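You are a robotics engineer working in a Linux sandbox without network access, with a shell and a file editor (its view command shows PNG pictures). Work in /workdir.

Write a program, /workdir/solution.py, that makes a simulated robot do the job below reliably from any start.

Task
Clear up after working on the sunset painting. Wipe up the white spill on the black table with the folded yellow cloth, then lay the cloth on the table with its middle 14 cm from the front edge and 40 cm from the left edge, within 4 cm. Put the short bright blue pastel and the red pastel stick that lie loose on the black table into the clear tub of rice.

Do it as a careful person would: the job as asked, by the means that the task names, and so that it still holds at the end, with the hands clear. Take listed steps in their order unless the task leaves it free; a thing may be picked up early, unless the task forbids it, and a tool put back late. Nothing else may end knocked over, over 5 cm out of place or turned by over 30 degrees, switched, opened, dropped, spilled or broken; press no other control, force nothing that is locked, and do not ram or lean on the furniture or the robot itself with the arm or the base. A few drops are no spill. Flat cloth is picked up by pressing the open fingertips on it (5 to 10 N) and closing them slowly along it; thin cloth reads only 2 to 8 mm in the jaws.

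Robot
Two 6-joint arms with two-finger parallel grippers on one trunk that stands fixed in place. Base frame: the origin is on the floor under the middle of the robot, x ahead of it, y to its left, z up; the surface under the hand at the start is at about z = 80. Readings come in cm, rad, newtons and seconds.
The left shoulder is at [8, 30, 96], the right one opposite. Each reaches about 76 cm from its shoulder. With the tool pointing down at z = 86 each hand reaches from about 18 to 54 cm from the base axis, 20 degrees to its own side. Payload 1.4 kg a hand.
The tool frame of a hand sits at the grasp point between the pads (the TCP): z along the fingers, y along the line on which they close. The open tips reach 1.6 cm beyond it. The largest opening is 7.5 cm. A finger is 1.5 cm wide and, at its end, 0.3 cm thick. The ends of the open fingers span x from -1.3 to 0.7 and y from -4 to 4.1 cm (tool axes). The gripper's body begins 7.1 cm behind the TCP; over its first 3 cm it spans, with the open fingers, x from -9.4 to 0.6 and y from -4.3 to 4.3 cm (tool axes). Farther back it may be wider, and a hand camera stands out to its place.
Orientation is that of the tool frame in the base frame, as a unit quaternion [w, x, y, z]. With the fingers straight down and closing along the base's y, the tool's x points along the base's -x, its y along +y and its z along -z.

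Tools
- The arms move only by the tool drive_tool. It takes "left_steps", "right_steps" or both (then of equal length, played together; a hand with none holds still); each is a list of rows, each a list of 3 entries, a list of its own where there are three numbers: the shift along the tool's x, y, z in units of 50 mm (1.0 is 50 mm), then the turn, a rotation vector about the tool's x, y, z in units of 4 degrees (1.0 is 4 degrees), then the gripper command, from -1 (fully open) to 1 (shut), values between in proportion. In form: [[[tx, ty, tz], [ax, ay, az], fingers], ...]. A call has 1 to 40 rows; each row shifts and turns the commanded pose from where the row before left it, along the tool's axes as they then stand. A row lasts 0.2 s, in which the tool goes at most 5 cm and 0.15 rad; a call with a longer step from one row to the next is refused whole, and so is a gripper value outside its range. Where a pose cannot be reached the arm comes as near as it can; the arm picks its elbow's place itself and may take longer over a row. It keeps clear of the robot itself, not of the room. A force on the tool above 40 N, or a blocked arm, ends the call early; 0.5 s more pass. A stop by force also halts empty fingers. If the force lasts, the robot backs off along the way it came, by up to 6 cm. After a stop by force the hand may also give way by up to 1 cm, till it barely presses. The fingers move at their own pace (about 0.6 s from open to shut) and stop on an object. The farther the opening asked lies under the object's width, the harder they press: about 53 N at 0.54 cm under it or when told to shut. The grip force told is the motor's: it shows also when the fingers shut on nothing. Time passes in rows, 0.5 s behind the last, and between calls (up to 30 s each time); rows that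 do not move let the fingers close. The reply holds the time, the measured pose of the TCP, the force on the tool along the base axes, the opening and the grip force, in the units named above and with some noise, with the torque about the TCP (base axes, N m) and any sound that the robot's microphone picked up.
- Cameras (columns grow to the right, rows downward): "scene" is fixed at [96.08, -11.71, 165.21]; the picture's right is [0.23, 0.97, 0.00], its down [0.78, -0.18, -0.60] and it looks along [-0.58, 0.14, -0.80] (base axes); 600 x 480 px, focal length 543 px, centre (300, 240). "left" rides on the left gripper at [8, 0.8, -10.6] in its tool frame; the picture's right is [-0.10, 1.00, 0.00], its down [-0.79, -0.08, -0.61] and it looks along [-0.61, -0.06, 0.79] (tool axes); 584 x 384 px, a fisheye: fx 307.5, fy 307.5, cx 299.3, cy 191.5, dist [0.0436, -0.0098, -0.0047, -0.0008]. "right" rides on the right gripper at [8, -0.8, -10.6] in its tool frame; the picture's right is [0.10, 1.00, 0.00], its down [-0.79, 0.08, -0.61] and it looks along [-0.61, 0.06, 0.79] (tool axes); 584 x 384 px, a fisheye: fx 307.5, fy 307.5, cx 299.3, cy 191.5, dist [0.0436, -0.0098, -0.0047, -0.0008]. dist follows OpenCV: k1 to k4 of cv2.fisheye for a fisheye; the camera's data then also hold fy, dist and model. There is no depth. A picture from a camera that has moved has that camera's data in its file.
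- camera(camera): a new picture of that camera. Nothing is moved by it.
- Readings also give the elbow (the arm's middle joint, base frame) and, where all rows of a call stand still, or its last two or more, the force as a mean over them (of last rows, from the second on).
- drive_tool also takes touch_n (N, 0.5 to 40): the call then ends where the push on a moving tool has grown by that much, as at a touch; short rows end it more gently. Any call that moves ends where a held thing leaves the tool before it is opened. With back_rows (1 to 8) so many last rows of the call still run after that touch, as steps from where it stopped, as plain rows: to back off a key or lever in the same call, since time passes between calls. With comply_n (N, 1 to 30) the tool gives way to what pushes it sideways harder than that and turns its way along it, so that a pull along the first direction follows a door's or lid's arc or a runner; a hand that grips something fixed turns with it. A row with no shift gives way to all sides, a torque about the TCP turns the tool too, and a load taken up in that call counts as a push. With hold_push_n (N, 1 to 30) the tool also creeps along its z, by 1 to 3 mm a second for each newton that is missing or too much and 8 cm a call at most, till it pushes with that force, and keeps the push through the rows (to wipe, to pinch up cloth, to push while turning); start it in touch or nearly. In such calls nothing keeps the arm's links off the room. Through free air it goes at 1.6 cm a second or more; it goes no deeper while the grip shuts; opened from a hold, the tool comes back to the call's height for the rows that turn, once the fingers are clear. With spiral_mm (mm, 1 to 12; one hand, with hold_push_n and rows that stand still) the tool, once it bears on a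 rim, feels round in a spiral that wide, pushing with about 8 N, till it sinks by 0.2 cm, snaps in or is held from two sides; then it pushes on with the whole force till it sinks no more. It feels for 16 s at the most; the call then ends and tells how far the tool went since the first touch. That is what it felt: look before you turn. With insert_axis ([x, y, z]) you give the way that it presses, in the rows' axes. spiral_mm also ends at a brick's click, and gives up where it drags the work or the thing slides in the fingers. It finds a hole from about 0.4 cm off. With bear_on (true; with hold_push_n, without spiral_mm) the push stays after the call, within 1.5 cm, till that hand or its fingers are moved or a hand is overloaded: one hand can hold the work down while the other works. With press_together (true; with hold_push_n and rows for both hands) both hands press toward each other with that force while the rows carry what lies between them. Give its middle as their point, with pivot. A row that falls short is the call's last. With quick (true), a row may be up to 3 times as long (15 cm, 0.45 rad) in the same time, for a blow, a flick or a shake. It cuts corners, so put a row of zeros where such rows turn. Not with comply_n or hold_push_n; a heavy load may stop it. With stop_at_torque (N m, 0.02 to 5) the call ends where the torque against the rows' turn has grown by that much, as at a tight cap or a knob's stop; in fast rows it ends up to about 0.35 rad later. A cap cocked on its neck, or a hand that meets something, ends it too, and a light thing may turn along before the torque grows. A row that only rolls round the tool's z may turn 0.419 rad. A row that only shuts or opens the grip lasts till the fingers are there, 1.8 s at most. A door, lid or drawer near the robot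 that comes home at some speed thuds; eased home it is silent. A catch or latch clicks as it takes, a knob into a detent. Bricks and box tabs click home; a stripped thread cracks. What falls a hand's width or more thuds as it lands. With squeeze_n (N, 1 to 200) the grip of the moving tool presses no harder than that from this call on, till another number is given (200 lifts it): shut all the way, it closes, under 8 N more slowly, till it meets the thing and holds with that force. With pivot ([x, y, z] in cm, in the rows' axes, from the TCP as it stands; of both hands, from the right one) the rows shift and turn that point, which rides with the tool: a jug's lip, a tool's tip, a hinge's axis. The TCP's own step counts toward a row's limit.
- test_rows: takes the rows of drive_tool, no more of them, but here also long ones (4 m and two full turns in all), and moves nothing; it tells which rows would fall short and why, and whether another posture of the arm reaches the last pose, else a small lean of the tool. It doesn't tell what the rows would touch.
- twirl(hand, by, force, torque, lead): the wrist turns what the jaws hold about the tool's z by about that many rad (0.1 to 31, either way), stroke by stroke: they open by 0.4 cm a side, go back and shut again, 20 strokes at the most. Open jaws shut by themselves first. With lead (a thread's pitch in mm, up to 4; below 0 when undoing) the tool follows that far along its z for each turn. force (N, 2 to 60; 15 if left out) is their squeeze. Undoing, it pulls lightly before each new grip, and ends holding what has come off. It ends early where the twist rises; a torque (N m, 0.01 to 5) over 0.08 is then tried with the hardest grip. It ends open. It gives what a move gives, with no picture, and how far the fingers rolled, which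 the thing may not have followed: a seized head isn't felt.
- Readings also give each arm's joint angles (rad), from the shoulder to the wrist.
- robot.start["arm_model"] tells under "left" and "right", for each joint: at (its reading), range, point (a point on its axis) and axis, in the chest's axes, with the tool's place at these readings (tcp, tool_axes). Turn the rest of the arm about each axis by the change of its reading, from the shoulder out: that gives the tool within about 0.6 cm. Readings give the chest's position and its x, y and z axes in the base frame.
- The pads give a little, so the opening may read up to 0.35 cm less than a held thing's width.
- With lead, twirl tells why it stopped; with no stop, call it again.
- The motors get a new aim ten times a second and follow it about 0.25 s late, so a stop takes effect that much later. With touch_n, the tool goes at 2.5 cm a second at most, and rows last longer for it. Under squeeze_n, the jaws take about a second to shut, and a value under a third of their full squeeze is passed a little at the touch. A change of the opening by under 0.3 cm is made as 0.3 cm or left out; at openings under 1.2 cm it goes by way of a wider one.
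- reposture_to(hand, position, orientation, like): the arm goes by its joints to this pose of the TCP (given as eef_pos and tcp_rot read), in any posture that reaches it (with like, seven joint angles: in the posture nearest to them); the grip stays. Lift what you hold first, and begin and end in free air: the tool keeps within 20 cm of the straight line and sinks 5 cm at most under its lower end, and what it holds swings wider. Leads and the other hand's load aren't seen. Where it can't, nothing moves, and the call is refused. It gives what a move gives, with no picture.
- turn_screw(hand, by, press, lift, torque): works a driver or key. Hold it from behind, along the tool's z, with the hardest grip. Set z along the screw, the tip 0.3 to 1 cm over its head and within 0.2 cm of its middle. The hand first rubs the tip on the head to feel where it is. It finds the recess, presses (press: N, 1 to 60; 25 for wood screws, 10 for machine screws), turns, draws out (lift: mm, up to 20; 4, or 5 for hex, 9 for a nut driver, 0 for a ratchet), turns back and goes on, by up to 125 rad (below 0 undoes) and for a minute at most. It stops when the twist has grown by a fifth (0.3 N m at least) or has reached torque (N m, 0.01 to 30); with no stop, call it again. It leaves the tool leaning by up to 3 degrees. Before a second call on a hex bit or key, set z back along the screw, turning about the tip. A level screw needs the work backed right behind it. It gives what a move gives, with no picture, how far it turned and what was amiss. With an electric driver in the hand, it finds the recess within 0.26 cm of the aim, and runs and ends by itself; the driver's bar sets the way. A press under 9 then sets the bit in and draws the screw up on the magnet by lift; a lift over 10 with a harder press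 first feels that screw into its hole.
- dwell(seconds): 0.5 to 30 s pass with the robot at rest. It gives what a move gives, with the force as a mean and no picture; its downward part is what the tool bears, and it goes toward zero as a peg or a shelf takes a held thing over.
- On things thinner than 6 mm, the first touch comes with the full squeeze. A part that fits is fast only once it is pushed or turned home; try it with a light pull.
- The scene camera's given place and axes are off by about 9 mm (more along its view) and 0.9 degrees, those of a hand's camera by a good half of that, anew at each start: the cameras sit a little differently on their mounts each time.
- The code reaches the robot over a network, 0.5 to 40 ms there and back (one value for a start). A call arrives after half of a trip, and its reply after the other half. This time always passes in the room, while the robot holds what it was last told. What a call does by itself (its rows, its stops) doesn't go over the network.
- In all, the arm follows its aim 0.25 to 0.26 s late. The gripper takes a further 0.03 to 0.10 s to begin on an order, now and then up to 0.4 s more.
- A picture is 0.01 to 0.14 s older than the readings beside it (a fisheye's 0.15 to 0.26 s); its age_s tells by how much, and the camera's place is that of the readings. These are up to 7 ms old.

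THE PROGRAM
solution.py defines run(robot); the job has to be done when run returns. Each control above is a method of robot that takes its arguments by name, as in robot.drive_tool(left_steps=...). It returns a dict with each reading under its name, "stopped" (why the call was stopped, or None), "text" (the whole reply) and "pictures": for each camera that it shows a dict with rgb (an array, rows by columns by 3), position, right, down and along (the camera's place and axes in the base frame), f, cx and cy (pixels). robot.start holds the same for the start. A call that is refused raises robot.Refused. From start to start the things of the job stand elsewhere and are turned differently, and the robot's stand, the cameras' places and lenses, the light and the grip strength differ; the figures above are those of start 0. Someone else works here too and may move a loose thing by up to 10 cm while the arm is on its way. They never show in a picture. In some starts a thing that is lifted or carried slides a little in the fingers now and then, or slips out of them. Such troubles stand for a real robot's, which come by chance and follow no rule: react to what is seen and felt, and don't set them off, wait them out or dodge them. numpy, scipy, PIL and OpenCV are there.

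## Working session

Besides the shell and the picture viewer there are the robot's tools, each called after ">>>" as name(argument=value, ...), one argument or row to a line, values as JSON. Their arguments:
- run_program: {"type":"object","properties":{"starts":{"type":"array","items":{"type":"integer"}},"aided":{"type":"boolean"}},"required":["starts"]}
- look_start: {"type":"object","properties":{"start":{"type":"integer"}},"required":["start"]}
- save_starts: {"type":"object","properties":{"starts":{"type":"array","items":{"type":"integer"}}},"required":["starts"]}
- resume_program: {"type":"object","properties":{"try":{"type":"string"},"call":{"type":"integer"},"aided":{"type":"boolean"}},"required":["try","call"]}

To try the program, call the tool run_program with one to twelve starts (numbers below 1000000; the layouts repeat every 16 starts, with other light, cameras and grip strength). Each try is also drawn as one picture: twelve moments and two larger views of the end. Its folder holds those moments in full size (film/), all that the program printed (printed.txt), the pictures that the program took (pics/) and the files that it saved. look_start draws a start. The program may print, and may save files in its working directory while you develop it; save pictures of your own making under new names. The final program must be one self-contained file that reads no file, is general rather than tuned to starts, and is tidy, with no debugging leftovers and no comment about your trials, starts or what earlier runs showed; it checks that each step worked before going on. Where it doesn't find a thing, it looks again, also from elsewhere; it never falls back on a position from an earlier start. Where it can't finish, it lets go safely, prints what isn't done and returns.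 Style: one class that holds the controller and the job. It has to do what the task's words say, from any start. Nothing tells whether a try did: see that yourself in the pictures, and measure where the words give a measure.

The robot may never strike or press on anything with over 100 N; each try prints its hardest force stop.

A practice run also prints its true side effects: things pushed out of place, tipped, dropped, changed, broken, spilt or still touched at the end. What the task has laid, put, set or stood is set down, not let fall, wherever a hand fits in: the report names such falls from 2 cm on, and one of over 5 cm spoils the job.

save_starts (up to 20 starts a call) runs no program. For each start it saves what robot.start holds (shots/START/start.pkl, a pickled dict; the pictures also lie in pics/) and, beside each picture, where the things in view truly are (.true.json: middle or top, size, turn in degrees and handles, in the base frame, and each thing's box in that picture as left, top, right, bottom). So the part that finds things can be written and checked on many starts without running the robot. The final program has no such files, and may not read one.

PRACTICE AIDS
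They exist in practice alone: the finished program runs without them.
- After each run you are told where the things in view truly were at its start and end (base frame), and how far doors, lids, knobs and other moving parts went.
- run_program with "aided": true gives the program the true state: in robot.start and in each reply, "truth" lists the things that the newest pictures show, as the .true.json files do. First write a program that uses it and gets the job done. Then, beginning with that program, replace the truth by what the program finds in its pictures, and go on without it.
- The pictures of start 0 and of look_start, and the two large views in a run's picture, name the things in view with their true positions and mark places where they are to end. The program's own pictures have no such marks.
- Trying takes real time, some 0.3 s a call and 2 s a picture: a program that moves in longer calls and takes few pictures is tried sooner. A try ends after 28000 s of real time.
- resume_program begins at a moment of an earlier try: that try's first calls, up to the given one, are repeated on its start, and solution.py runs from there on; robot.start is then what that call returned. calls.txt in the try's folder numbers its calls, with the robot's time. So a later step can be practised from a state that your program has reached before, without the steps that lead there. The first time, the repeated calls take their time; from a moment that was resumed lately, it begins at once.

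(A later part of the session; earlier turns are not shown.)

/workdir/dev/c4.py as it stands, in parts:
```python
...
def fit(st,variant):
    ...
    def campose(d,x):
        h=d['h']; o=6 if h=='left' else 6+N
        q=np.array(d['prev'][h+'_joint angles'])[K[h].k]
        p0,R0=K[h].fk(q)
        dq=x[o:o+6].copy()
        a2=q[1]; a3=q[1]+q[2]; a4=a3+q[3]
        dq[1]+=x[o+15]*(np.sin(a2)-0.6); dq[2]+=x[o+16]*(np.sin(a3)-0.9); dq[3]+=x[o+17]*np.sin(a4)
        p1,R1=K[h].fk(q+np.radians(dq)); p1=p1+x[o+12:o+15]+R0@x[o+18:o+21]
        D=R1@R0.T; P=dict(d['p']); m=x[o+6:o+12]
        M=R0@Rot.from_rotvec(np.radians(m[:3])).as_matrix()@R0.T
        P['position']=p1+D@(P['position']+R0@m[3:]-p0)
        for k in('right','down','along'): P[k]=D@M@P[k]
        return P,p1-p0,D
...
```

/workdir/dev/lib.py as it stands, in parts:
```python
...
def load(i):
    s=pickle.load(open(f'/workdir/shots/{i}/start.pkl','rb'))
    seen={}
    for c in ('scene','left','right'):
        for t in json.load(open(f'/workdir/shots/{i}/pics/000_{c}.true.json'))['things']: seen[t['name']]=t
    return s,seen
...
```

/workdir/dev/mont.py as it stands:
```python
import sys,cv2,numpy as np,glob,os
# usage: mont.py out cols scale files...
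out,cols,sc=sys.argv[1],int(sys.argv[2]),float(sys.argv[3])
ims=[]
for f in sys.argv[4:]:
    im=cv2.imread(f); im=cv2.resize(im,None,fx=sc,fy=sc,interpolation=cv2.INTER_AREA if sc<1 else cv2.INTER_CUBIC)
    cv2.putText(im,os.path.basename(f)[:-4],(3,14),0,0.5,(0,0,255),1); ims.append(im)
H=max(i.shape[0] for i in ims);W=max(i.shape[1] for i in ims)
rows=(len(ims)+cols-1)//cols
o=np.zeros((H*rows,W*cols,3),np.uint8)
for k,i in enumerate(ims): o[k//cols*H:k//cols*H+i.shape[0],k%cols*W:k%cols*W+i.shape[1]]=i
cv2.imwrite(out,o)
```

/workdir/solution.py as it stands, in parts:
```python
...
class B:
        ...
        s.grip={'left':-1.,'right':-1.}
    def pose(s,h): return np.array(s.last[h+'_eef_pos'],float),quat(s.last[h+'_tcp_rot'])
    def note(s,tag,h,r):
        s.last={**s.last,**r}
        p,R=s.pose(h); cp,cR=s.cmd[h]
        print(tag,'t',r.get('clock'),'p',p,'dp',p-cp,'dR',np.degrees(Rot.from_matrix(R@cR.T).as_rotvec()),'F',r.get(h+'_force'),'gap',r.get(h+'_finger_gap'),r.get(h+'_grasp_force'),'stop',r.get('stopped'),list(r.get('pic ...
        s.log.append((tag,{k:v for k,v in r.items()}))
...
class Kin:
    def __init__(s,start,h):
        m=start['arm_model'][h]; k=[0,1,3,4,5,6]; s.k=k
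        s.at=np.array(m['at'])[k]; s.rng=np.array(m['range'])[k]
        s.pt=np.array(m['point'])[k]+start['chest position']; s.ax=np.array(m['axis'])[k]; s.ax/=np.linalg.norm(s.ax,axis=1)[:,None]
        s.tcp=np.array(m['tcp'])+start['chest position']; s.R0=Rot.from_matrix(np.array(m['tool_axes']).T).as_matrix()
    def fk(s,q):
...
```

```bash
cd /workdir; cat > dev/core.py <<'EOF'
import cv2
import numpy as np
from scipy.optimize import least_squares
from scipy.spatial.transform import Rotation

HANDS = ("left", "right")
SIDE = {"left": 1.0, "right": -1.0}
JOINTS = [0, 1, 3, 4, 5, 6]         # the third joint of the readings is a dummy
TABLE_Z = 80.0
UP = np.array([0.0, 0.0, 1.0])
DOWNWARD = np.diag([-1.0, 1.0, -1.0])
MAX_GAP = 7.5
TIP = 1.6                           # the fingertips' reach beyond the TCP

# Top-down map of the strip of table within reach: rows run along x, columns along y.
CELL = 0.15
MAP_X = np.arange(24.0, 76.0, CELL)
MAP_Y = np.arange(-72.0, 90.0, CELL)
MAP = np.stack(np.meshgrid(MAP_X, MAP_Y, indexing="ij"), -1)


class Unfinished(Exception):
    """A step could not be done."""


def turn(vector):
    return Rotation.from_rotvec(vector).as_matrix()


def turn_vector(matrix):
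    return Rotation.from_matrix(matrix).as_rotvec()


def heading(angle):
    return np.array([np.cos(angle), np.sin(angle)])


def at_height(xy, z):
    xy = np.asarray(xy, float)
    return np.concatenate([xy, np.full(xy.shape[:-1] + (1,), z)], -1)


def attitude(yaw, lean=0.0, side_lean=0.0):
    """Tool axes: fingers down, closing across the heading yaw, tips leaning toward it."""
    return turn(UP * yaw) @ turn([0, -lean, 0]) @ turn([side_lean, 0, 0]) @ DOWNWARD


def blur(image, sigma):
    return cv2.GaussianBlur(image, (0, 0), sigma)


def project(view, points):
    """Pixels of points in the base frame; far outside the picture if they can't be seen."""
    x, y, z = np.moveaxis((points - view["position"]) @ view["axes"], -1, 0)
    radius = np.maximum(np.hypot(x, y), 1e-9)
    angle = np.arctan2(radius, z)
    if view.get("model") == "fisheye":
        scale = angle * np.polyval([*view["dist"][::-1], 1], angle ** 2) / radius
    else:
        scale = 1 / np.maximum(z, 1e-6)
    pixels = np.stack([view["f"] * x * scale + view["cx"],
                       view.get("fy", view["f"]) * y * scale + view["cy"]], -1)
    return np.where(angle[..., None] < 1.3, pixels, -1e4)


def rays(view, pixels):
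    """Directions of pixels in the camera's own axes."""
    x = (pixels[..., 0] - view["cx"]) / view["f"]
    y = (pixels[..., 1] - view["cy"]) / view.get("fy", view["f"])
    if view.get("model") != "fisheye":
        return np.stack([x, y, np.ones_like(x)], -1)
    angle = radius = np.maximum(np.hypot(x, y), 1e-9)
    for _ in range(8):
        angle = radius / np.polyval([*view["dist"][::-1], 1], angle ** 2)
    return np.stack([x * np.sin(angle) / radius, y * np.sin(angle) / radius, np.cos(angle)], -1)


def meet_level(position, axes, directions, z=TABLE_Z):
    """Where a camera's rays meet the level z, as x and y."""
    directions = directions @ axes.T
    return position[:2] + directions[..., :2] * ((z - position[2]) / directions[..., 2:])


def top_down(view, z=TABLE_Z, grid=MAP):
    """The picture laid onto the level z, and where it covers that level."""
    pixels = project(view, at_height(grid, z)).astype(np.float32)
    height, width = view["rgb"].shape[:2]
    covered = ((pixels >= 1) & (pixels <= [width - 2, height - 2])).all(-1)
    image = cv2.remap(view["rgb"], pixels[..., 0], pixels[..., 1], cv2.INTER_LINEAR)
    return image.astype(np.float32), covered


def wood_grain(view, reach):
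    """The bare table's texture on the map at an even contrast, and where there is any."""
    image, covered = top_down(view)
    grey = image.mean(-1)
    near = np.linalg.norm(at_height(MAP, TABLE_Z) - view["position"], axis=-1) < reach
    bare = (covered & near & (grey < 110)).astype(np.uint8)
    bare = cv2.erode(bare, np.ones((5, 5), np.uint8)).astype(np.float32)
    level = np.log(grey + 8) * bare
    fine, coarse = (blur(level, s) / (blur(bare, s) + 1e-4) for s in (0.9, 4))
    grain = (fine - coarse) * bare
    grain /= np.sqrt(blur(grain ** 2, 5) / (blur(bare, 5) + 1e-3) + 1e-4)
    return np.clip(grain, -2, 2), bare


def match_grain(grain, bare, reference, search, half=18):
    """Pairs of map places at which patches of one grain image recur in the reference."""
    pad = int(search / CELL)
    padded = np.pad(reference, pad)
    pairs = []
    for i in range(half, grain.shape[0] - half, half):
        for j in range(half, grain.shape[1] - half, half):
            if bare[i - half:i + half, j - half:j + half].mean() < 0.7:
                continue
            patch = grain[i - half:i + half, j - half:j + half]
            window = padded[i - half:i + half + 2 * pad, j - half:j + half + 2 * pad]
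            score = cv2.matchTemplate(window, patch, cv2.TM_CCORR) / ((patch ** 2).sum() + 1e-6)
            _, best, _, (v, u) = cv2.minMaxLoc(score)
            if best < 0.3 or not (0 < u < 2 * pad and 0 < v < 2 * pad):
                continue
            before = np.array([score[u - 1, v], score[u, v - 1]])
            after = np.array([score[u + 1, v], score[u, v + 1]])
            peak = [u, v] + 0.5 * (before - after) / (before + after - 2 * best - 1e-9)
            pairs.append([MAP[i, j], MAP[i, j] + (peak - pad) * CELL])
    return np.array(pairs).reshape(-1, 2, 2)


class Job:
    def __init__(self, robot):
        self.robot = robot
        self.state = dict(robot.start)
        self.chest = np.array(robot.start["chest position"], float)
        self.arm = {h: self.read_arm(robot.start["arm_model"][h]) for h in HANDS}
        self.aim = {h: self.read_pose(h) for h in HANDS}
        self.gap = {h: MAX_GAP for h in HANDS}
        # Errors of each arm: joint offsets, base shift, the camera's turn and shift on its mount.
        self.error = {h: np.zeros(15) for h in HANDS}
        self.scene_error = np.zeros(6)
        self.mount = {}
        for hand in HANDS:
            view = self.read_view(robot.start["pictures"][hand])
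            tcp, axes = self.forward(hand, self.joints(hand))
            self.mount[hand] = axes.T @ (view["position"] - tcp), axes.T @ view["axes"]

    # ---- Kinematics ----

    def read_arm(self, model):
        axis = np.array(model["axis"], float)[JOINTS]
        return {"at": np.array(model["at"])[JOINTS],
                "range": np.array(model["range"])[JOINTS],
                "point": np.array(model["point"])[JOINTS] + self.chest,
                "axis": axis / np.linalg.norm(axis, axis=1, keepdims=True),
                "tcp": np.array(model["tcp"]) + self.chest,
                "axes": Rotation.from_matrix(np.array(model["tool_axes"]).T).as_matrix()}

    def joints(self, hand):
        return np.array(self.state[hand + "_joint angles"], float)[JOINTS]

    def read_pose(self, hand):
        w, x, y, z = self.state[hand + "_tcp_rot"]
        return (np.array(self.state[hand + "_eef_pos"], float),
                Rotation.from_quat([x, y, z, w]).as_matrix())

    def forward(self, hand, joints, error=np.zeros(15)):
        """The tool's pose at these joint readings: as read, or with the arm's errors, as it is."""
        arm = self.arm[hand]
        turns = turn(arm["axis"] * (joints + error[:6] - arm["at"])[:, None])
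        tcp, axes = arm["tcp"], arm["axes"]
        for point, rotation in zip(arm["point"][::-1], turns[::-1]):
            tcp, axes = point + rotation @ (tcp - point), rotation @ axes
        return tcp + error[6:9], axes

    def pose(self, hand):
        return self.forward(hand, self.joints(hand), self.error[hand])

    def inverse(self, hand, tcp, axes):
        """Joint readings that bring the tool truly to this pose, and by how much they miss."""
        def miss(joints):
            place, rotation = self.forward(hand, joints, self.error[hand])
            return np.r_[place - tcp, 20 * turn_vector(rotation @ axes.T)]

        arm = self.arm[hand]
        low, high = arm["range"][:, 0] + 0.03, arm["range"][:, 1] - 0.03
        low[2] = 0.45                                   # the elbow stays bent
        bearing = self.bearing(hand, tcp)
        yaw = np.arctan2(-axes[0, 1], axes[1, 1])
        roll = (yaw - bearing + np.pi) % (2 * np.pi) - np.pi
        guess = [bearing * arm["axis"][0, 2], 0.8, 1.2, 1.0, 1.57, roll * arm["axis"][5, 2]]
        fit = least_squares(miss, np.clip(guess, low + 0.01, high - 0.01), bounds=(low, high),
                            xtol=1e-4, ftol=1e-4, max_nfev=30)
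        return fit.x, np.linalg.norm(fit.fun)

    def bearing(self, hand, place):
        offset = np.asarray(place)[:2] - self.arm[hand]["point"][0, :2]
        return np.arctan2(offset[1], offset[0])

    def around_shoulder(self, hand, radius, degrees, z, lean=0.0, roll=0.0):
        """A pose at this distance from the shoulder, so many degrees toward the robot's middle."""
        bearing = -SIDE[hand] * np.radians(degrees)
        place = at_height(self.arm[hand]["point"][0, :2] + radius * heading(bearing), z)
        return place, attitude(bearing, np.radians(lean)) @ turn(UP * np.radians(roll))

    # ---- Motion ----

    def drive(self, hand, rows, **options):
        for first in range(0, len(rows), 40):
            reply = self.robot.drive_tool(**{hand + "_steps": rows[first:first + 40]}, **options)
            self.state.update(reply)
            if reply["stopped"]:
                self.aim[hand] = self.read_pose(hand)
                return False
        return True

    def row(self, hand, shift=(0, 0, 0), rotation=(0, 0, 0)):
        return [[float(v) / 5 for v in shift], [float(np.degrees(v)) / 4 for v in rotation],
                float(np.clip(1 - 2 * self.gap[hand] / MAX_GAP, -1, 1))]

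    def steer(self, hand, aims, step, rest=0, **options):
        """Leads the commanded pose through these poses of the readings' frame."""
        rows = []
        tcp, axes = self.aim[hand]
        for next_tcp, next_axes in aims:
            shift, rotation = next_tcp - tcp, turn_vector(axes.T @ next_axes)
            count = int(max(np.linalg.norm(shift) / step, np.linalg.norm(rotation) / 0.12)) + 1
            for _ in range(count):
                rows.append(self.row(hand, axes.T @ shift / count, rotation / count))
                axes = axes @ turn(rotation / count)
            tcp = next_tcp
        self.aim[hand] = tcp, axes
        return self.drive(hand, rows + [self.row(hand)] * rest, **options)

    def as_read(self, hand, tcp, axes):
        return self.forward(hand, self.inverse(hand, tcp, axes)[0])

    def move(self, hand, tcp, axes, step=3.0, rest=1, **options):
        return self.steer(hand, [self.as_read(hand, tcp, axes)], step, rest, **options)

    def park(self, hand):
        self.move(hand, *self.around_shoulder(hand, 22, -25, 97))

    # ---- Cameras ----

    @staticmethod
    def read_view(picture):
        axes = np.column_stack([picture["right"], picture["down"], picture["along"]])
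        return {**picture, "rgb": np.ascontiguousarray(picture["rgb"]),
                "position": np.array(picture["position"], float),
                "axes": Rotation.from_matrix(axes).as_matrix()}

    def camera_pose(self, hand, joints, error):
        tcp, axes = self.forward(hand, joints, error)
        place, rotation = self.mount[hand]
        return tcp + axes @ (place + error[12:15]), axes @ turn(error[9:12]) @ rotation

    def look(self, camera):
        """A new picture, with the camera's pose as calibrated."""
        reply = self.robot.camera(camera=camera)
        view = self.read_view(reply["pictures"][camera])
        if camera == "scene":
            view["position"] = view["position"] + self.scene_error[3:]
            view["axes"] = turn(self.scene_error[:3]) @ view["axes"]
        else:
            view.update(hand=camera, joints=self.joints(camera))
            view["position"], view["axes"] = self.camera_pose(camera, view["joints"],
                                                              self.error[camera])
        return view

    def register(self, view, scene, reference):
        """Rays of a hand camera and of the scene camera that meet on the same spots of wood."""
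        position, axes = view["position"], view["axes"]
        for search in (8.0, 1.5, 0.8):
            trial = {**view, "position": position, "axes": axes}
            pairs = match_grain(*wood_grain(trial, 42), reference, search)
            if len(pairs) >= 10 and search > 2:
                _, agree = cv2.estimateAffine2D(pairs[:, 0].copy(), pairs[:, 1].copy(),
                                                ransacReprojThreshold=0.6, maxIters=4000)
                pairs = pairs[agree.ravel() > 0]
            if len(pairs) < 8:
                return None
            seen = (at_height(pairs[:, 0], TABLE_Z) - position) @ axes

            def misfit(change):
                spots = meet_level(position + change[3:], turn(change[:3]) @ axes, seen)
                return np.r_[(spots - pairs[:, 1]).ravel() / 0.08, change[:3] / 0.07, change[3:] / 3]

            fit = least_squares(misfit, np.zeros(6), loss="cauchy")
            position, axes = position + fit.x[3:], turn(fit.x[:3]) @ axes
        good = np.linalg.norm(fit.fun[:-6].reshape(-1, 2), axis=1) < 2.5
        if good.sum() < 15:
            return None
        spots = at_height(pairs[good, 1], TABLE_Z)
        return seen[good], (spots - scene["position"]) @ scene["axes"]

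    def calibrate(self, scene, views):
        """Fits the errors of both arms and all cameras so that their pictures of the wood agree."""
        reference, _ = wood_grain(scene, np.inf)
        links = [(view, self.register(view, scene, reference)) for view in views]
        links = [(view, *link) for view, link in links if link is not None]
        arm_spread = np.repeat([0.05, 0.05, 1.0, 0.007, 0.3], 3)
        spread = np.r_[np.repeat([0.016, 0.9], 3), arm_spread, arm_spread]

        def split(scaled):
            values = scaled * spread
            return values[:6], {"left": values[6:21], "right": values[21:]}

        def misfit(scaled):
            scene_error, error = split(scaled)
            position, axes = scene["position"] + scene_error[3:], turn(scene_error[:3]) @ scene["axes"]
            terms = [scaled]
            for view, seen, in_scene in links:
                hand, joints = view["hand"], view["joints"]
                spots = meet_level(*self.camera_pose(hand, joints, error[hand]), seen)
                terms.append((spots - meet_level(position, axes, in_scene)).ravel() / 0.4)
                terms.append(self.forward(hand, joints, error[hand])[0] - self.forward(hand, joints)[0])
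            return np.concatenate(terms)

        fit = least_squares(misfit, np.zeros(len(spread)), loss="soft_l1", max_nfev=25)
        self.scene_error, self.error = split(fit.x)
        for view in views:
            view["position"], view["axes"] = self.camera_pose(view["hand"], view["joints"],
                                                              self.error[view["hand"]])
        return links, fit

    def survey(self):
        for hand in HANDS:
            tcp, axes = self.pose(hand)
            self.move(hand, tcp + [-3, 0, 6], axes)
            self.park(hand)
        scene = self.look("scene")
        views = []
        for hand in HANDS:
            for stand in ((32, -25, 96), (34, 10, 96), (44, 25, 90, 0, 45), (52, 25, 90, 20),
                          (44, 25, 90, 0, -45), (36, 35, 95)):
                self.move(hand, *self.around_shoulder(hand, *stand))
                views.append(self.look(hand))
            self.park(hand)
        links, fit = self.calibrate(scene, views)
        return scene, views, links, fit
EOF
cat > dev/dbg.py <<'EOF'

import pickle
np.set_printoptions(precision=2, suppress=True, linewidth=200)
LOG=open('log.txt','w')
def say(*a): print(*a,file=LOG,flush=True)
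class Dev(Job):
    def st(s,tag,h):
        p,R=s.pose(h); a,Ra=s.aim[h]; m,Rm=s.read_pose(h)
        say(tag,'t',s.state['clock'],'p',p,'z-axis',R[:,2],'dy',round(R[2,1],3),'lag',m-a,'F',s.state.get(h+'_mean force',s.state[h+'_force']),'gap',s.state[h+'_finger_gap'],s.state[h+'_grasp_force'],(s.state['stopped'] or '')[:90])
    def true(s,n='folded cleaning cloth',cam='scene'):
        r=s.robot.camera(camera=cam)
        for t in r['truth']:
            if t['name']==n:
                say('   TRUE',t['centre'],t['yaw'],t['tilt'],t['foot_top_z']); return t
EOF
cat dev/core.py dev/dbg.py > solution.py; cat >> solution.py <<'EOF'
def run(robot):
    j=Dev(robot); h='left'
    scene,views,links,fit=j.survey()
    say([len(l[1]) for l in links],fit.cost,j.scene_error.tolist(),{k:v.tolist() for k,v in j.error.items()})
    pickle.dump((scene,views,j.error,j.scene_error),open('cal.pkl','wb'))
    t=j.true(); c=np.array(t['centre'])
    yaw=np.radians((t['yaw']+90)%180-90)
    R=attitude(yaw,np.radians(8))
    j.move(h,at_height(c[:2]-[5,0],92),R); j.move(h,at_height(c[:2],86),R); j.st('over',h); j.look(h)
    j.move(h,at_height(c[:2],82),R,step=0.5,rest=3); j.st('press',h); j.look(h)
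    rows=[j.row(h)]*3
    for g in np.linspace(7.5,0,25): j.gap[h]=g; rows.append(j.row(h))
    j.drive(h,rows+[j.row(h)]*3,hold_push_n=9); j.st('pinch',h); j.look(h); j.true()
    j.move(h,at_height(c[:2],89),R,step=0.5,rest=3); j.st('lift',h); j.look(h); j.true()
EOF
```

```text
(no output)
```

>>> run_program(
  starts=[0],
  aided=true,
)

```text
start 0: the program ran to its end; ended at 59 s after 43 calls; force stops 0; side effects: cloth was laid on the spill, not wiped over it; picture: runs/006_start0/film.png
truly, at the start (base frame, cm): folded cleaning cloth middle [48.8, 29.3, 81.0], turned -176.0 degrees; work table top [81.5, 4.6, 80.0], turned -90.0 degrees; cobalt pastel middle [40.7, -12.4, 80.6], turned -100.0 degrees; rice tub middle [47.4, -30.0, 82.6], turned -21.0 degrees; scarlet pastel middle [53.5, -11.7, 80.6], turned 172.0 degrees; lavender pastel middle [41.6, -30.3, 80.8], turned -12.0 degrees; terracotta pastel middle [40.5, -32.6, 80.9], turned -12.0 degrees; pale green pastel middle [42.0, -31.4, 80.9], turned -9.0 degrees; yellow pastel middle [43.4, -30.2, 80.9], turned -60.0 degrees; pink pastel middle [43.6, -28.1, 80.9], turned -27.0 degrees; brown pastel middle [44.3, -34.0, 81.1], turned -39.0 degrees; red pastel middle [45.1, -32.7, 80.9], turned -37.0 degrees; orange pastel middle [46.3, -30.9, 80.9], turned -179.0 degrees; vermilion pastel middle [47.2, -33.0, 80.9], turned -41.0 degrees; mauve pastel middle [46.0, -25.3, 80.9], turned -68.0 degrees; slate grey pastel middle [49.8, -29.4, 81.1], turned -14.0 degrees
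truly, at the end (base frame, cm): folded cleaning cloth middle [48.9, 29.3, 81.0], turned -176.0 degrees; work table top [81.5, 4.6, 80.0], turned -90.0 degrees; cobalt pastel middle [40.7, -12.4, 80.6], turned -100.0 degrees; rice tub middle [47.4, -30.0, 82.6], turned -21.0 degrees; scarlet pastel middle [53.5, -11.7, 80.6], turned 172.0 degrees; terracotta pastel middle [40.5, -32.6, 80.9], turned -12.0 degrees; pale green pastel middle [42.0, -31.4, 80.9], turned -9.0 degrees; lavender pastel middle [41.6, -30.3, 80.8], turned -12.0 degrees; brown pastel middle [44.3, -34.0, 81.1], turned -39.0 degrees; yellow pastel middle [43.4, -30.2, 80.9], turned -60.0 degrees; red pastel middle [45.1, -32.7, 80.9], turned -37.0 degrees; pink pastel middle [43.6, -28.1, 80.9], turned -27.0 degrees; orange pastel middle [46.3, -30.9, 80.9], turned -179.0 degrees; blending stump middle [72.5, 17.1, 80.5], turned -6.0 degrees; vermilion pastel middle [47.2, -33.0, 80.9], turned -41.0 degrees; blank pastel card middle [75.5, 39.5, 80.3], turned -88.0 degrees
```

```bash
cd /workdir; cut -c1-260 runs/006_start0/log.txt; python dev/mont.py view/m.png 3 0.8 $(ls runs/006_start0/pics/*.png | tail -n 6)
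```

```text
[59, 83, 98, 114, 117, 60, 34, 68, 98, 92, 84, 69] 61.18095530167942 [-0.006825744854962687, -0.006342486123722749, 0.011743826107167734, -0.34595973536763347, -0.27458806916603645, 0.5558773553949115] {'left': [-0.005634674636046659, 0.017285877556837283, 0.0
   TRUE [48.8, 29.3, 81.0] -176.0 0 [79.9, 82.1]
over t 44.7 p [48.55 29.16 86.36] z-axis [ 0.14  0.   -0.99] dy -0.008 lag [-0.23 -0.13  0.31] F [-6.1, -0.3, 0.4] gap 7.51 0.1 
press t 47.6 p [49.09 29.26 83.58] z-axis [ 0.15  0.   -0.99] dy -0.008 lag [ 0.2  -0.09  1.54] F [0.56, -0.23, 6.52] gap 7.47 0.0 
pinch t 54.8 p [49.44 29.51 83.33] z-axis [ 0.16  0.01 -0.99] dy 0.003 lag [0.57 0.28 1.35] F [-3.39, 0.76, 10.75] gap 0.0 39.2 
   TRUE [48.9, 29.3, 81.0] -176.0 0 [79.9, 82.1]
lift t 58.9 p [48.85 29.48 86.44] z-axis [ 0.12  0.01 -0.99] dy 0.007 lag [ 0.2   0.2  -2.63] F [2.36, 0.0, -2.45] gap 0.0 38.9 
   TRUE [48.9, 29.3, 81.0] -176.0 0 [79.9, 82.1]
```

View /workdir/view/m.png

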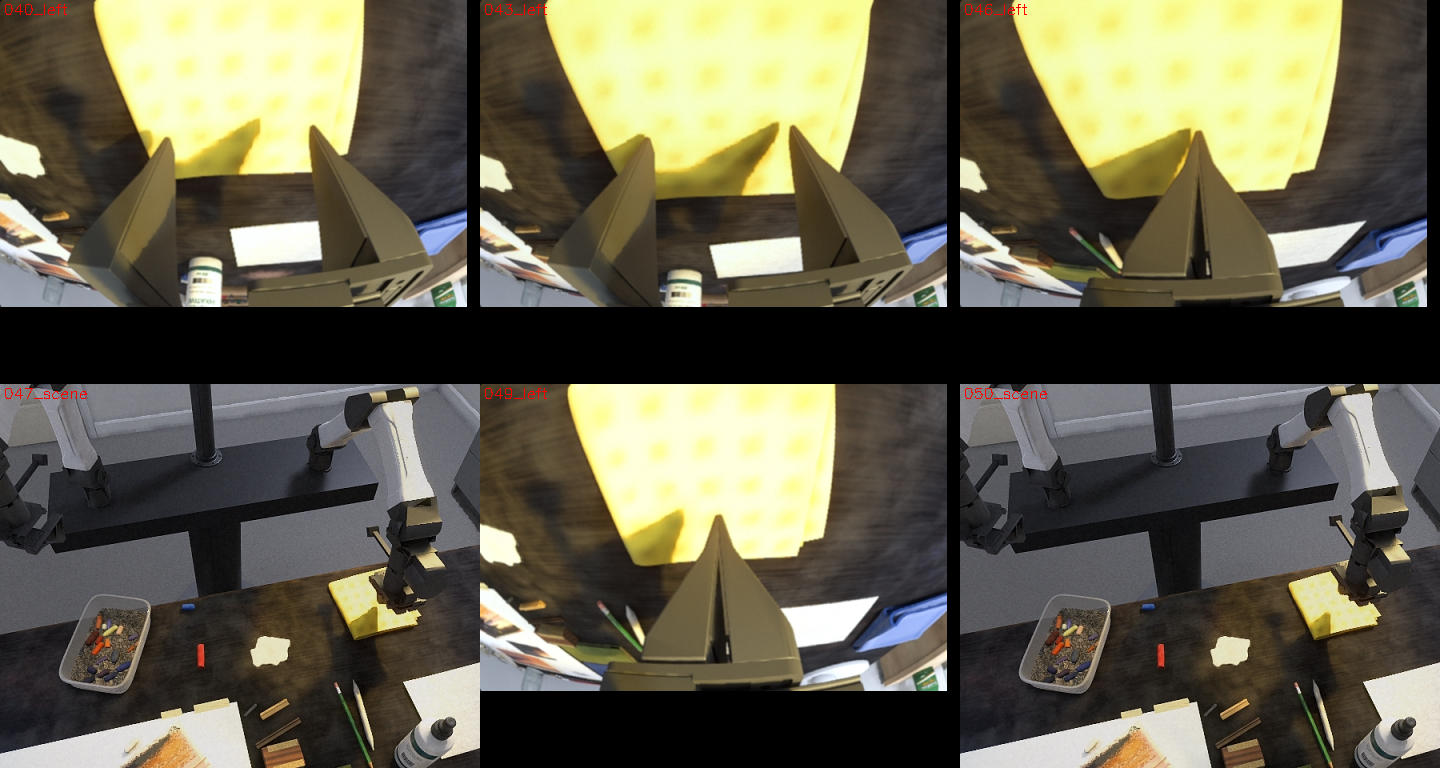

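```bash
cd /workdir; cat dev/core.py dev/dbg.py > solution.py; cat >> solution.py <<'EOF'
def run(robot):
    j=Dev(robot); h='left'
    scene,views,j.error,j.scene_error=pickle.load(open('/workdir/runs/006_start0/cal.pkl','rb'))
    for (dx,dy,dyaw,F,n,side) in [(0,0,90,8,15,0),(-3,0,0,6,3,0),(-3,1.6,0,9,12,0),(-3,-1.6,0,9,12,0),(-3,0,0,9,12,3),(-3,0,0,9,12,-3),(-3,0,0,20,12,0),(-3,0,45,9,12,0)]:
        t=j.true(); c=np.array(t['centre'])[:2]+[dx,dy]
        yaw=np.radians((t['yaw']+90)%180-90+dyaw)
        R=attitude(yaw,0,np.radians(side))
        j.gap[h]=7.5
        j.move(h,at_height(c,87),R); j.aim[h]=j.read_pose(h)
        j.move(h,at_height(c,83),R,step=0.5,rest=1)
        j.drive(h,[j.row(h)]*6,hold_push_n=F); j.st('press',h); say(j.state['left_wrist_torque'])
        rows=[]
        for g in np.linspace(7.5,0,n): j.gap[h]=g; rows.append(j.row(h))
        j.drive(h,rows+[j.row(h)]*3,hold_push_n=F); j.st('pinch %s'%((dx,dy,dyaw,F,n,side),),h)
        if j.state['left_finger_gap']>0.15:
            j.look(h); j.true()
            j.move(h,at_height(c,92),R,step=0.5,rest=3); j.st('lift',h); j.look(h); j.true()
            j.move(h,at_height(c,84),R,step=0.5,rest=3); j.gap[h]=7.5; j.drive(h,[j.row(h)]*4)
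        j.move(h,at_height(c,92),R); j.aim[h]=j.read_pose(h)
EOF
```

```text
(no output)
```

>>> run_program(
  starts=[0],
  aided=true,
)

```text
start 0: the program ran to its end; ended at 94 s after 48 calls; force stops 0; side effects: cloth was laid on the spill, not wiped over it; picture: runs/007_start0/film.png
truly, at the start (base frame, cm): folded cleaning cloth middle [48.8, 29.3, 81.0], turned -176.0 degrees; work table top [81.5, 4.6, 80.0], turned -90.0 degrees; cobalt pastel middle [40.7, -12.4, 80.6], turned -100.0 degrees; rice tub middle [47.4, -30.0, 82.6], turned -21.0 degrees; scarlet pastel middle [53.5, -11.7, 80.6], turned 172.0 degrees; lavender pastel middle [41.6, -30.3, 80.8], turned -12.0 degrees; terracotta pastel middle [40.5, -32.6, 80.9], turned -12.0 degrees; pale green pastel middle [42.0, -31.4, 80.9], turned -9.0 degrees; yellow pastel middle [43.4, -30.2, 80.9], turned -60.0 degrees; pink pastel middle [43.6, -28.1, 80.9], turned -27.0 degrees; brown pastel middle [44.3, -34.0, 81.1], turned -39.0 degrees; red pastel middle [45.1, -32.7, 80.9], turned -37.0 degrees; orange pastel middle [46.3, -30.9, 80.9], turned -179.0 degrees; vermilion pastel middle [47.2, -33.0, 80.9], turned -41.0 degrees; mauve pastel middle [46.0, -25.3, 80.9], turned -68.0 degrees; slate grey pastel middle [49.8, -29.4, 81.1], turned -14.0 degrees
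truly, at the end (base frame, cm): folded cleaning cloth middle [49.7, 28.8, 81.0], turned -175.0 degrees; work table top [81.5, 4.6, 80.0], turned -90.0 degrees; cobalt pastel middle [40.7, -12.4, 80.6], turned -100.0 degrees; rice tub middle [47.4, -30.0, 82.6], turned -21.0 degrees; scarlet pastel middle [53.5, -11.7, 80.6], turned 172.0 degrees; lavender pastel middle [41.6, -30.3, 80.8], turned -12.0 degrees; terracotta pastel middle [40.5, -32.6, 80.9], turned -12.0 degrees; pale green pastel middle [42.0, -31.4, 80.9], turned -9.0 degrees; yellow pastel middle [43.4, -30.2, 80.9], turned -60.0 degrees; pink pastel middle [43.6, -28.1, 80.9], turned -27.0 degrees; brown pastel middle [44.3, -34.0, 81.1], turned -39.0 degrees; red pastel middle [45.1, -32.7, 80.9], turned -37.0 degrees; orange pastel middle [46.3, -30.9, 80.9], turned -179.0 degrees; vermilion pastel middle [47.2, -33.0, 80.9], turned -41.0 degrees; mauve pastel middle [46.0, -25.3, 80.9], turned -68.0 degrees; slate grey pastel middle [49.8, -29.4, 81.1], turned -14.0 degrees
```

```bash
cd /workdir; d=$(ls -d runs/*_start0 | tail -1); echo $d; cut -c1-220 $d/log.txt
```

```text
runs/007_start0
   TRUE [48.8, 29.3, 81.0] -176.0 0 [79.9, 82.1]
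press t 7.8 p [49.27 29.45 83.4 ] z-axis [ 0.01 -0.   -1.  ] dy -0.009 lag [0.41 0.11 0.4 ] F [-0.65, 0.02, 6.54] gap 7.51 0.0 
[0.02, 0.42, -0.01]
pinch (0, 0, 90, 8, 15, 0) t 12.1 p [48.88 29.3  83.3 ] z-axis [-0.   -0.01 -1.  ] dy 0.001 lag [0.07 0.02 0.27] F [-2.43, 0.54, 9.8] gap 0.0 40.6 
   TRUE [49.1, 29.3, 81.0] -176.0 0 [79.9, 82.1]
press t 21.6 p [46.2  29.41 83.37] z-axis [ 0.01  0.   -1.  ] dy 0.001 lag [0.13 0.09 0.38] F [-3.34, 0.27, 5.18] gap 7.47 0.1 
[0.12, 0.07, 0.07]
pinch (-3, 0, 0, 6, 3, 0) t 23.8 p [46.31 29.42 83.37] z-axis [ 0.02  0.01 -1.  ] dy 0.005 lag [0.2  0.15 0.36] F [-1.66, 0.5, 7.17] gap 0.0 40.4 
   TRUE [49.1, 29.2, 81.0] -176.0 0 [79.9, 82.1]
press t 30.9 p [46.29 30.82 83.38] z-axis [ 0.02 -0.   -1.  ] dy -0.004 lag [0.19 0.04 0.42] F [-1.02, -0.74, 6.73] gap 7.47 0.0 
[0.2, 0.18, 0.02]
pinch (-3, 1.6, 0, 9, 12, 0) t 36.6 p [46.4  31.85 83.26] z-axis [ 0.02  0.03 -1.  ] dy 0.031 lag [0.32 1.1  0.36] F [-2.19, 0.07, 10.08] gap 0.0 40.0 
   TRUE [49.2, 29.0, 81.0] -176.0 0 [79.9, 82.1]
press t 43.9 p [46.24 27.27 83.29] z-axis [ 0.01  0.   -1.  ] dy 0.001 lag [ 0.13 -0.13  0.34] F [-0.7, 0.0, 8.37] gap 7.47 0.1 
[0.24, 0.23, -0.04]
pinch (-3, -1.6, 0, 9, 12, 0) t 47.7 p [46.46 27.3  83.26] z-axis [ 0.02 -0.   -1.  ] dy -0.002 lag [ 0.28 -0.09  0.26] F [-1.38, 0.31, 9.78] gap 0.0 40.3 
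   TRUE [49.2, 29.0, 81.0] -176.0 0 [79.9, 82.1]
press t 54.6 p [46.47 28.95 83.51] z-axis [ 0.02  0.04 -1.  ] dy 0.042 lag [ 0.24 -0.02  0.51] F [0.58, -0.6, 7.53] gap 7.47 0.0 
[-0.27, 0.15, 0.07]
pinch (-3, 0, 0, 9, 12, 3) t 58.1 p [46.65 28.31 83.26] z-axis [ 0.03  0.01 -1.  ] dy 0.013 lag [ 0.49 -0.65  0.31] F [-1.97, -1.53, 9.11] gap 0.0 40.9 
   TRUE [49.2, 29.4, 81.0] -176.0 0 [79.9, 82.1]
press t 65.0 p [46.41 29.6  83.51] z-axis [ 0.02 -0.05 -1.  ] dy -0.046 lag [0.23 0.16 0.61] F [-0.33, -0.06, 6.91] gap 7.47 0.1 
[0.16, 0.14, -0.01]
pinch (-3, 0, 0, 9, 12, -3) t 68.7 p [46.5  30.54 83.32] z-axis [ 0.03 -0.01 -1.  ] dy -0.012 lag [0.27 1.23 0.38] F [-1.02, 1.1, 8.53] gap 0.0 40.4 
   TRUE [49.3, 29.0, 81.0] -176.0 0 [79.9, 82.1]
press t 75.7 p [46.3  29.04 83.22] z-axis [ 0.01  0.01 -1.  ] dy 0.006 lag [0.01 0.02 0.2 ] F [-1.45, -0.14, 9.99] gap 7.47 0.2 
[0.12, 0.28, 0.01]
pinch (-3, 0, 0, 20, 12, 0) t 79.2 p [46.42 29.88 83.08] z-axis [ 0.01  0.04 -1.  ] dy 0.038 lag [0.13 0.89 0.1 ] F [-1.94, 1.04, 17.38] gap 0.0 40.6 
   TRUE [49.3, 29.0, 81.0] -176.0 0 [79.9, 82.1]
press t 87.1 p [46.73 28.88 83.48] z-axis [ 0.03 -0.01 -1.  ] dy -0.024 lag [ 0.42 -0.1   0.52] F [-0.31, -0.46, 5.97] gap 7.51 0.1 
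[0.18, 0.32, 0.02]
pinch (-3, 0, 45, 9, 12, 0) t 92.8 p [46.05 29.35 83.29] z-axis [-0. -0. -1.] dy -0.001 lag [-0.22  0.38  0.26] F [-1.1, 0.54, 10.18] gap 0.0 38.3 
```

```bash
cd /workdir; cat dev/core.py dev/dbg.py > solution.py; cat >> solution.py <<'EOF'
def run(robot):
    j=Dev(robot); h='left'
    scene,views,j.error,j.scene_error=pickle.load(open('/workdir/runs/006_start0/cal.pkl','rb'))
    j.move('right',j.pose('right')[0]+[-3,0,6],j.pose('right')[1]); j.park('right')
    t=j.true(); c=np.array(t['centre'])[:2]
    def att(xy): return attitude(np.radians(-12),np.radians(22))
    j.gap[h]=0
    j.move(h,at_height(c,88),att(c))
    Z=82.0
    j.move(h,at_height(c-[0.5,0],Z),att(c),step=0.5,rest=3); j.st('press',h)
    for xy in [(51,22),(52,14),(52,6),(52,-2),(52,10),(52,24)]:
        j.move(h,at_height(xy,Z),att(xy),step=0.6,rest=2); j.st('slide %s'%(xy,),h); j.true()
    j.look(h)
    for xy in [(52,-2),(52,24)]:
        j.move(h,at_height(xy,Z),att(xy),step=0.6,rest=2); j.st('slide %s'%(xy,),h); j.true()
    j.look(h)
    j.move(h,at_height(xy,90),att(xy)); j.true()
    j.move(h,*j.around_shoulder(h,50,25,90,20)); j.look(h)
EOF
```

```text
(no output)
```

>>> run_program(
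  starts=[0],
  aided=true,
)

```text
start 0: the program ran to its end; ended at 59 s after 29 calls; force stops 0; side effects: none; picture: runs/008_start0/film.png
truly, at the start (base frame, cm): folded cleaning cloth middle [48.8, 29.3, 81.0], turned -176.0 degrees; work table top [81.5, 4.6, 80.0], turned -90.0 degrees; cobalt pastel middle [40.7, -12.4, 80.6], turned -100.0 degrees; rice tub middle [47.4, -30.0, 82.6], turned -21.0 degrees; scarlet pastel middle [53.5, -11.7, 80.6], turned 172.0 degrees; lavender pastel middle [41.6, -30.3, 80.8], turned -12.0 degrees; terracotta pastel middle [40.5, -32.6, 80.9], turned -12.0 degrees; pale green pastel middle [42.0, -31.4, 80.9], turned -9.0 degrees; yellow pastel middle [43.4, -30.2, 80.9], turned -60.0 degrees; pink pastel middle [43.6, -28.1, 80.9], turned -27.0 degrees; brown pastel middle [44.3, -34.0, 81.1], turned -39.0 degrees; red pastel middle [45.1, -32.7, 80.9], turned -37.0 degrees; orange pastel middle [46.3, -30.9, 80.9], turned -179.0 degrees; vermilion pastel middle [47.2, -33.0, 80.9], turned -41.0 degrees; mauve pastel middle [46.0, -25.3, 80.9], turned -68.0 degrees; slate grey pastel middle [49.8, -29.4, 81.1], turned -14.0 degrees
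truly, at the end (base frame, cm): folded cleaning cloth middle [51.8, 32.0, 81.0], turned -177.0 degrees; work table top [81.5, 4.6, 80.0], turned -90.0 degrees; cobalt pastel middle [40.7, -12.4, 80.6], turned -100.0 degrees; rice tub middle [47.4, -30.0, 82.6], turned -21.0 degrees; scarlet pastel middle [53.5, -11.7, 80.6], turned 172.0 degrees; oak moulding sample middle [68.0, 0.5, 80.5], turned 108.0 degrees; terracotta pastel middle [40.5, -32.6, 80.9], turned -12.0 degrees; graphite stick middle [67.1, -4.1, 80.3], turned 122.0 degrees; pale green pastel middle [42.0, -31.4, 80.9], turned -9.0 degrees; lavender pastel middle [41.6, -30.3, 80.8], turned -12.0 degrees; brown pastel middle [44.3, -34.0, 81.1], turned -39.0 degrees; blending stump middle [72.5, 17.1, 80.5], turned -6.0 degrees; pencil middle [74.0, 14.5, 80.4], turned 3.0 degrees; yellow pastel middle [43.4, -30.2, 80.9], turned -60.0 degrees; walnut moulding sample middle [72.6, 0.1, 80.5], turned 108.0 degrees; red pastel middle [45.1, -32.7, 80.9], turned -37.0 degrees
```

```bash
cd /workdir; d=$(ls -d runs/*_start0 | tail -1); echo $d; cut -c1-220 $d/log.txt; cat > dev/crop.py <<'EOF'
import sys,cv2,numpy as np,os
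# crop.py x0 y0 x1 y1 scale cols files
x0,y0,x1,y1=map(int,sys.argv[1:5]); sc=float(sys.argv[5]); cols=int(sys.argv[6]); ims=[]
for f in sys.argv[7:]:
    im=cv2.resize(cv2.imread(f)[y0:y1,x0:x1],None,fx=sc,fy=sc,interpolation=cv2.INTER_CUBIC)
    cv2.putText(im,os.path.basename(f)[:-4],(3,14),0,0.5,(0,0,255),1); ims.append(im)
while len(ims)%cols: ims.append(ims[0]*0)
cv2.imwrite('/workdir/view/m.png',np.vstack([np.hstack(ims[k:k+cols]) for k in range(0,len(ims),cols)]))
EOF
python dev/crop.py 220 200 520 420 1.5 3 $(ls $d/pics/*scene.png | tail -n +3)
```

```text
runs/008_start0
   TRUE [48.8, 29.3, 81.0] -176.0 0 [79.9, 82.1]
press t 8.6 p [48.74 29.4  83.67] z-axis [ 0.38 -0.07 -0.92] dy 0.007 lag [0.39 0.09 1.71] F [1.23, 0.39, 9.66] gap 0.0 38.6 
slide (51, 22) t 12.3 p [51.63 22.68 83.63] z-axis [ 0.4  -0.06 -0.92] dy 0.024 lag [0.55 0.69 1.69] F [-3.44, 3.0, 4.8] gap 0.0 38.3 
   TRUE [50.8, 26.1, 81.0] -178.0 0 [79.9, 82.1]
slide (52, 14) t 16.2 p [52.85 15.26 83.55] z-axis [ 0.4  -0.05 -0.91] dy 0.037 lag [0.84 1.34 1.64] F [-5.91, 4.6, 3.28] gap 0.0 38.1 
   TRUE [52.0, 22.4, 81.0] 180.0 0 [79.9, 82.1]
slide (52, 6) t 20.0 p [52.11  6.12 82.51] z-axis [ 0.37 -0.09 -0.92] dy -0.004 lag [0.08 0.12 0.47] F [-6.86, 4.72, -0.03] gap 0.0 38.7 
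   TRUE [52.1, 20.3, 81.0] -180.0 0 [79.9, 82.1]
slide (52, -2) t 23.7 p [52.17 -1.93 82.53] z-axis [ 0.37 -0.09 -0.92] dy -0.006 lag [0.16 0.11 0.55] F [-8.34, 7.5, -0.2] gap 0.0 38.1 
   TRUE [52.1, 20.3, 81.0] -180.0 0 [79.9, 82.1]
slide (52, 10) t 28.9 p [52.01  9.19 81.71] z-axis [ 0.36 -0.1  -0.93] dy -0.017 lag [ 0.02 -0.83 -0.29] F [5.13, -3.99, 0.18] gap 0.0 38.1 
   TRUE [52.1, 20.3, 81.0] -180.0 0 [79.9, 82.1]
slide (52, 24) t 34.8 p [52.21 23.38 81.76] z-axis [ 0.36 -0.1  -0.93] dy -0.016 lag [ 0.24 -0.66 -0.21] F [5.52, -2.16, -0.93] gap 0.0 38.9 
   TRUE [51.8, 31.9, 81.0] -177.0 0 [79.9, 82.1]
slide (52, -2) t 45.3 p [52.06 -2.27 82.6 ] z-axis [ 0.37 -0.09 -0.92] dy -0.012 lag [ 0.03 -0.23  0.55] F [-9.07, 7.9, -0.16] gap 0.0 37.2 
   TRUE [51.8, 32.0, 81.0] -177.0 0 [79.9, 82.1]
slide (52, 24) t 55.8 p [52.14 23.42 81.77] z-axis [ 0.37 -0.09 -0.93] dy -0.015 lag [ 0.17 -0.61 -0.24] F [4.32, -1.77, -0.91] gap 0.0 38.4 
   TRUE [51.8, 32.0, 81.0] -177.0 0 [79.9, 82.1]
   TRUE [51.8, 32.0, 81.0] -177.0 0 [79.9, 82.1]
```

View /workdir/view/m.png

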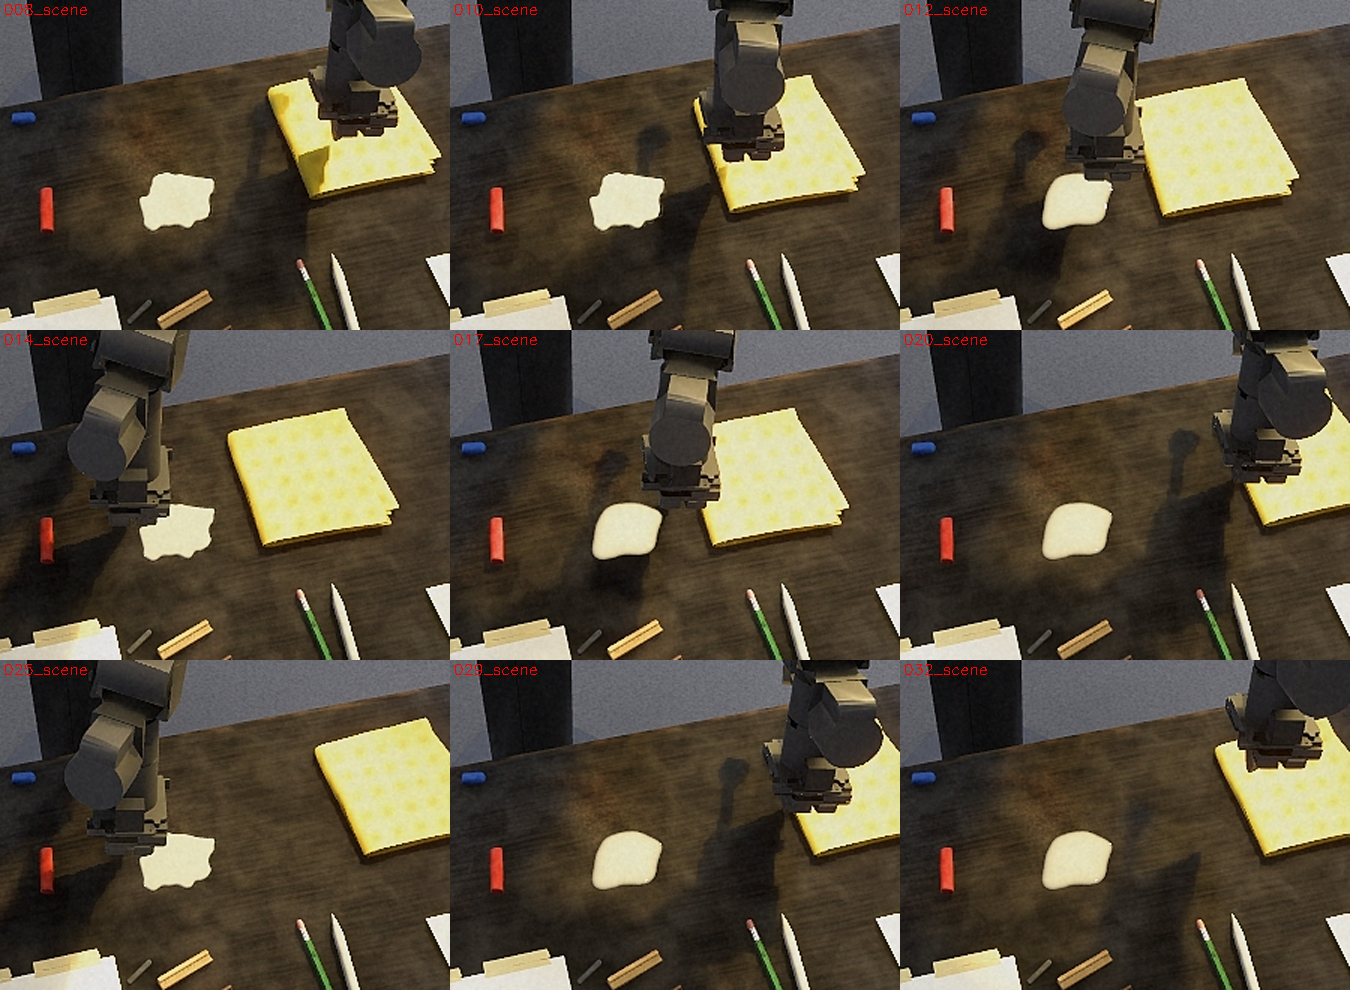

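```bash
cd /workdir; cat dev/core.py dev/dbg.py > solution.py; cat >> solution.py <<'EOF'
def run(robot):
    j=Dev(robot); h='left'
    scene,views,j.error,j.scene_error=pickle.load(open('/workdir/runs/006_start0/cal.pkl','rb'))
    j.true()
    def cl():
        t=[t for t in j.state['truth'] if t['name']=='folded cleaning cloth'][0]; return np.array(t['centre'][:2]),t['yaw'],t['tilt']
    j.drive(h,[j.row(h)])
    for (gap,yaw,lean,side,depth,step) in [(0,0,0,0,1.6,0.6),(0,0,0,0,1.6,2.5),(0,0,0,0,3.5,1),(7.5,0,0,0,1.6,1),(7.5,90,0,0,1.6,1),(7.5,90,0,0,3.5,1),(7.5,90,15,0,1.6,1),(7.5,90,-15,0,1.6,1),(7.5,90,30,0,1.6,1),(7.5,90,-30,0,1.6,1),(7.5,0,0,15,1.6,1),(0,0,0,20,1.6,1),(7.5,0,20,0,1.6,1),(7.5,0,20,0,3.5,1)]:
        c0,y0,_=cl(); c=c0-[2,0]
        R=attitude(np.radians(yaw),np.radians(lean),np.radians(side))
        tips=np.array([[x,y,1.6] for x in(-0.6,0.3) for y in(-gap/2,gap/2)])@R.T
        z=82-tips[:,2].min(); c=c-tips.mean(0)[:2]
        e=j.inverse(h,at_height(c,z-depth),R)[1]
        if e>0.3: say('unreach',gap,yaw,lean,side,e); continue
        j.gap[h]=gap
        j.move(h,at_height(c,z+3),R)
        j.move(h,at_height(c,z-depth),R,step=0.7,rest=2)
        out=[]; F=j.state['left_mean force'][2]
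        for dy in (-3,-7,-3,2):
            p0=j.pose(h)[0]; c0=cl()[0]
            j.move(h,at_height(c+[0,dy],z-depth),R,step=step,rest=0)
            out.append('%.1f/%.1f'%((cl()[0]-c0)[1],(j.pose(h)[0]-p0)[1])+(' T%d'%cl()[2] if cl()[2]>3 else ''))
        say((gap,yaw,lean,side,depth,step),'F',F,out,cl())
        j.move(h,at_height(c+[0,1],z+4),R)
EOF
```

```text
(no output)
```

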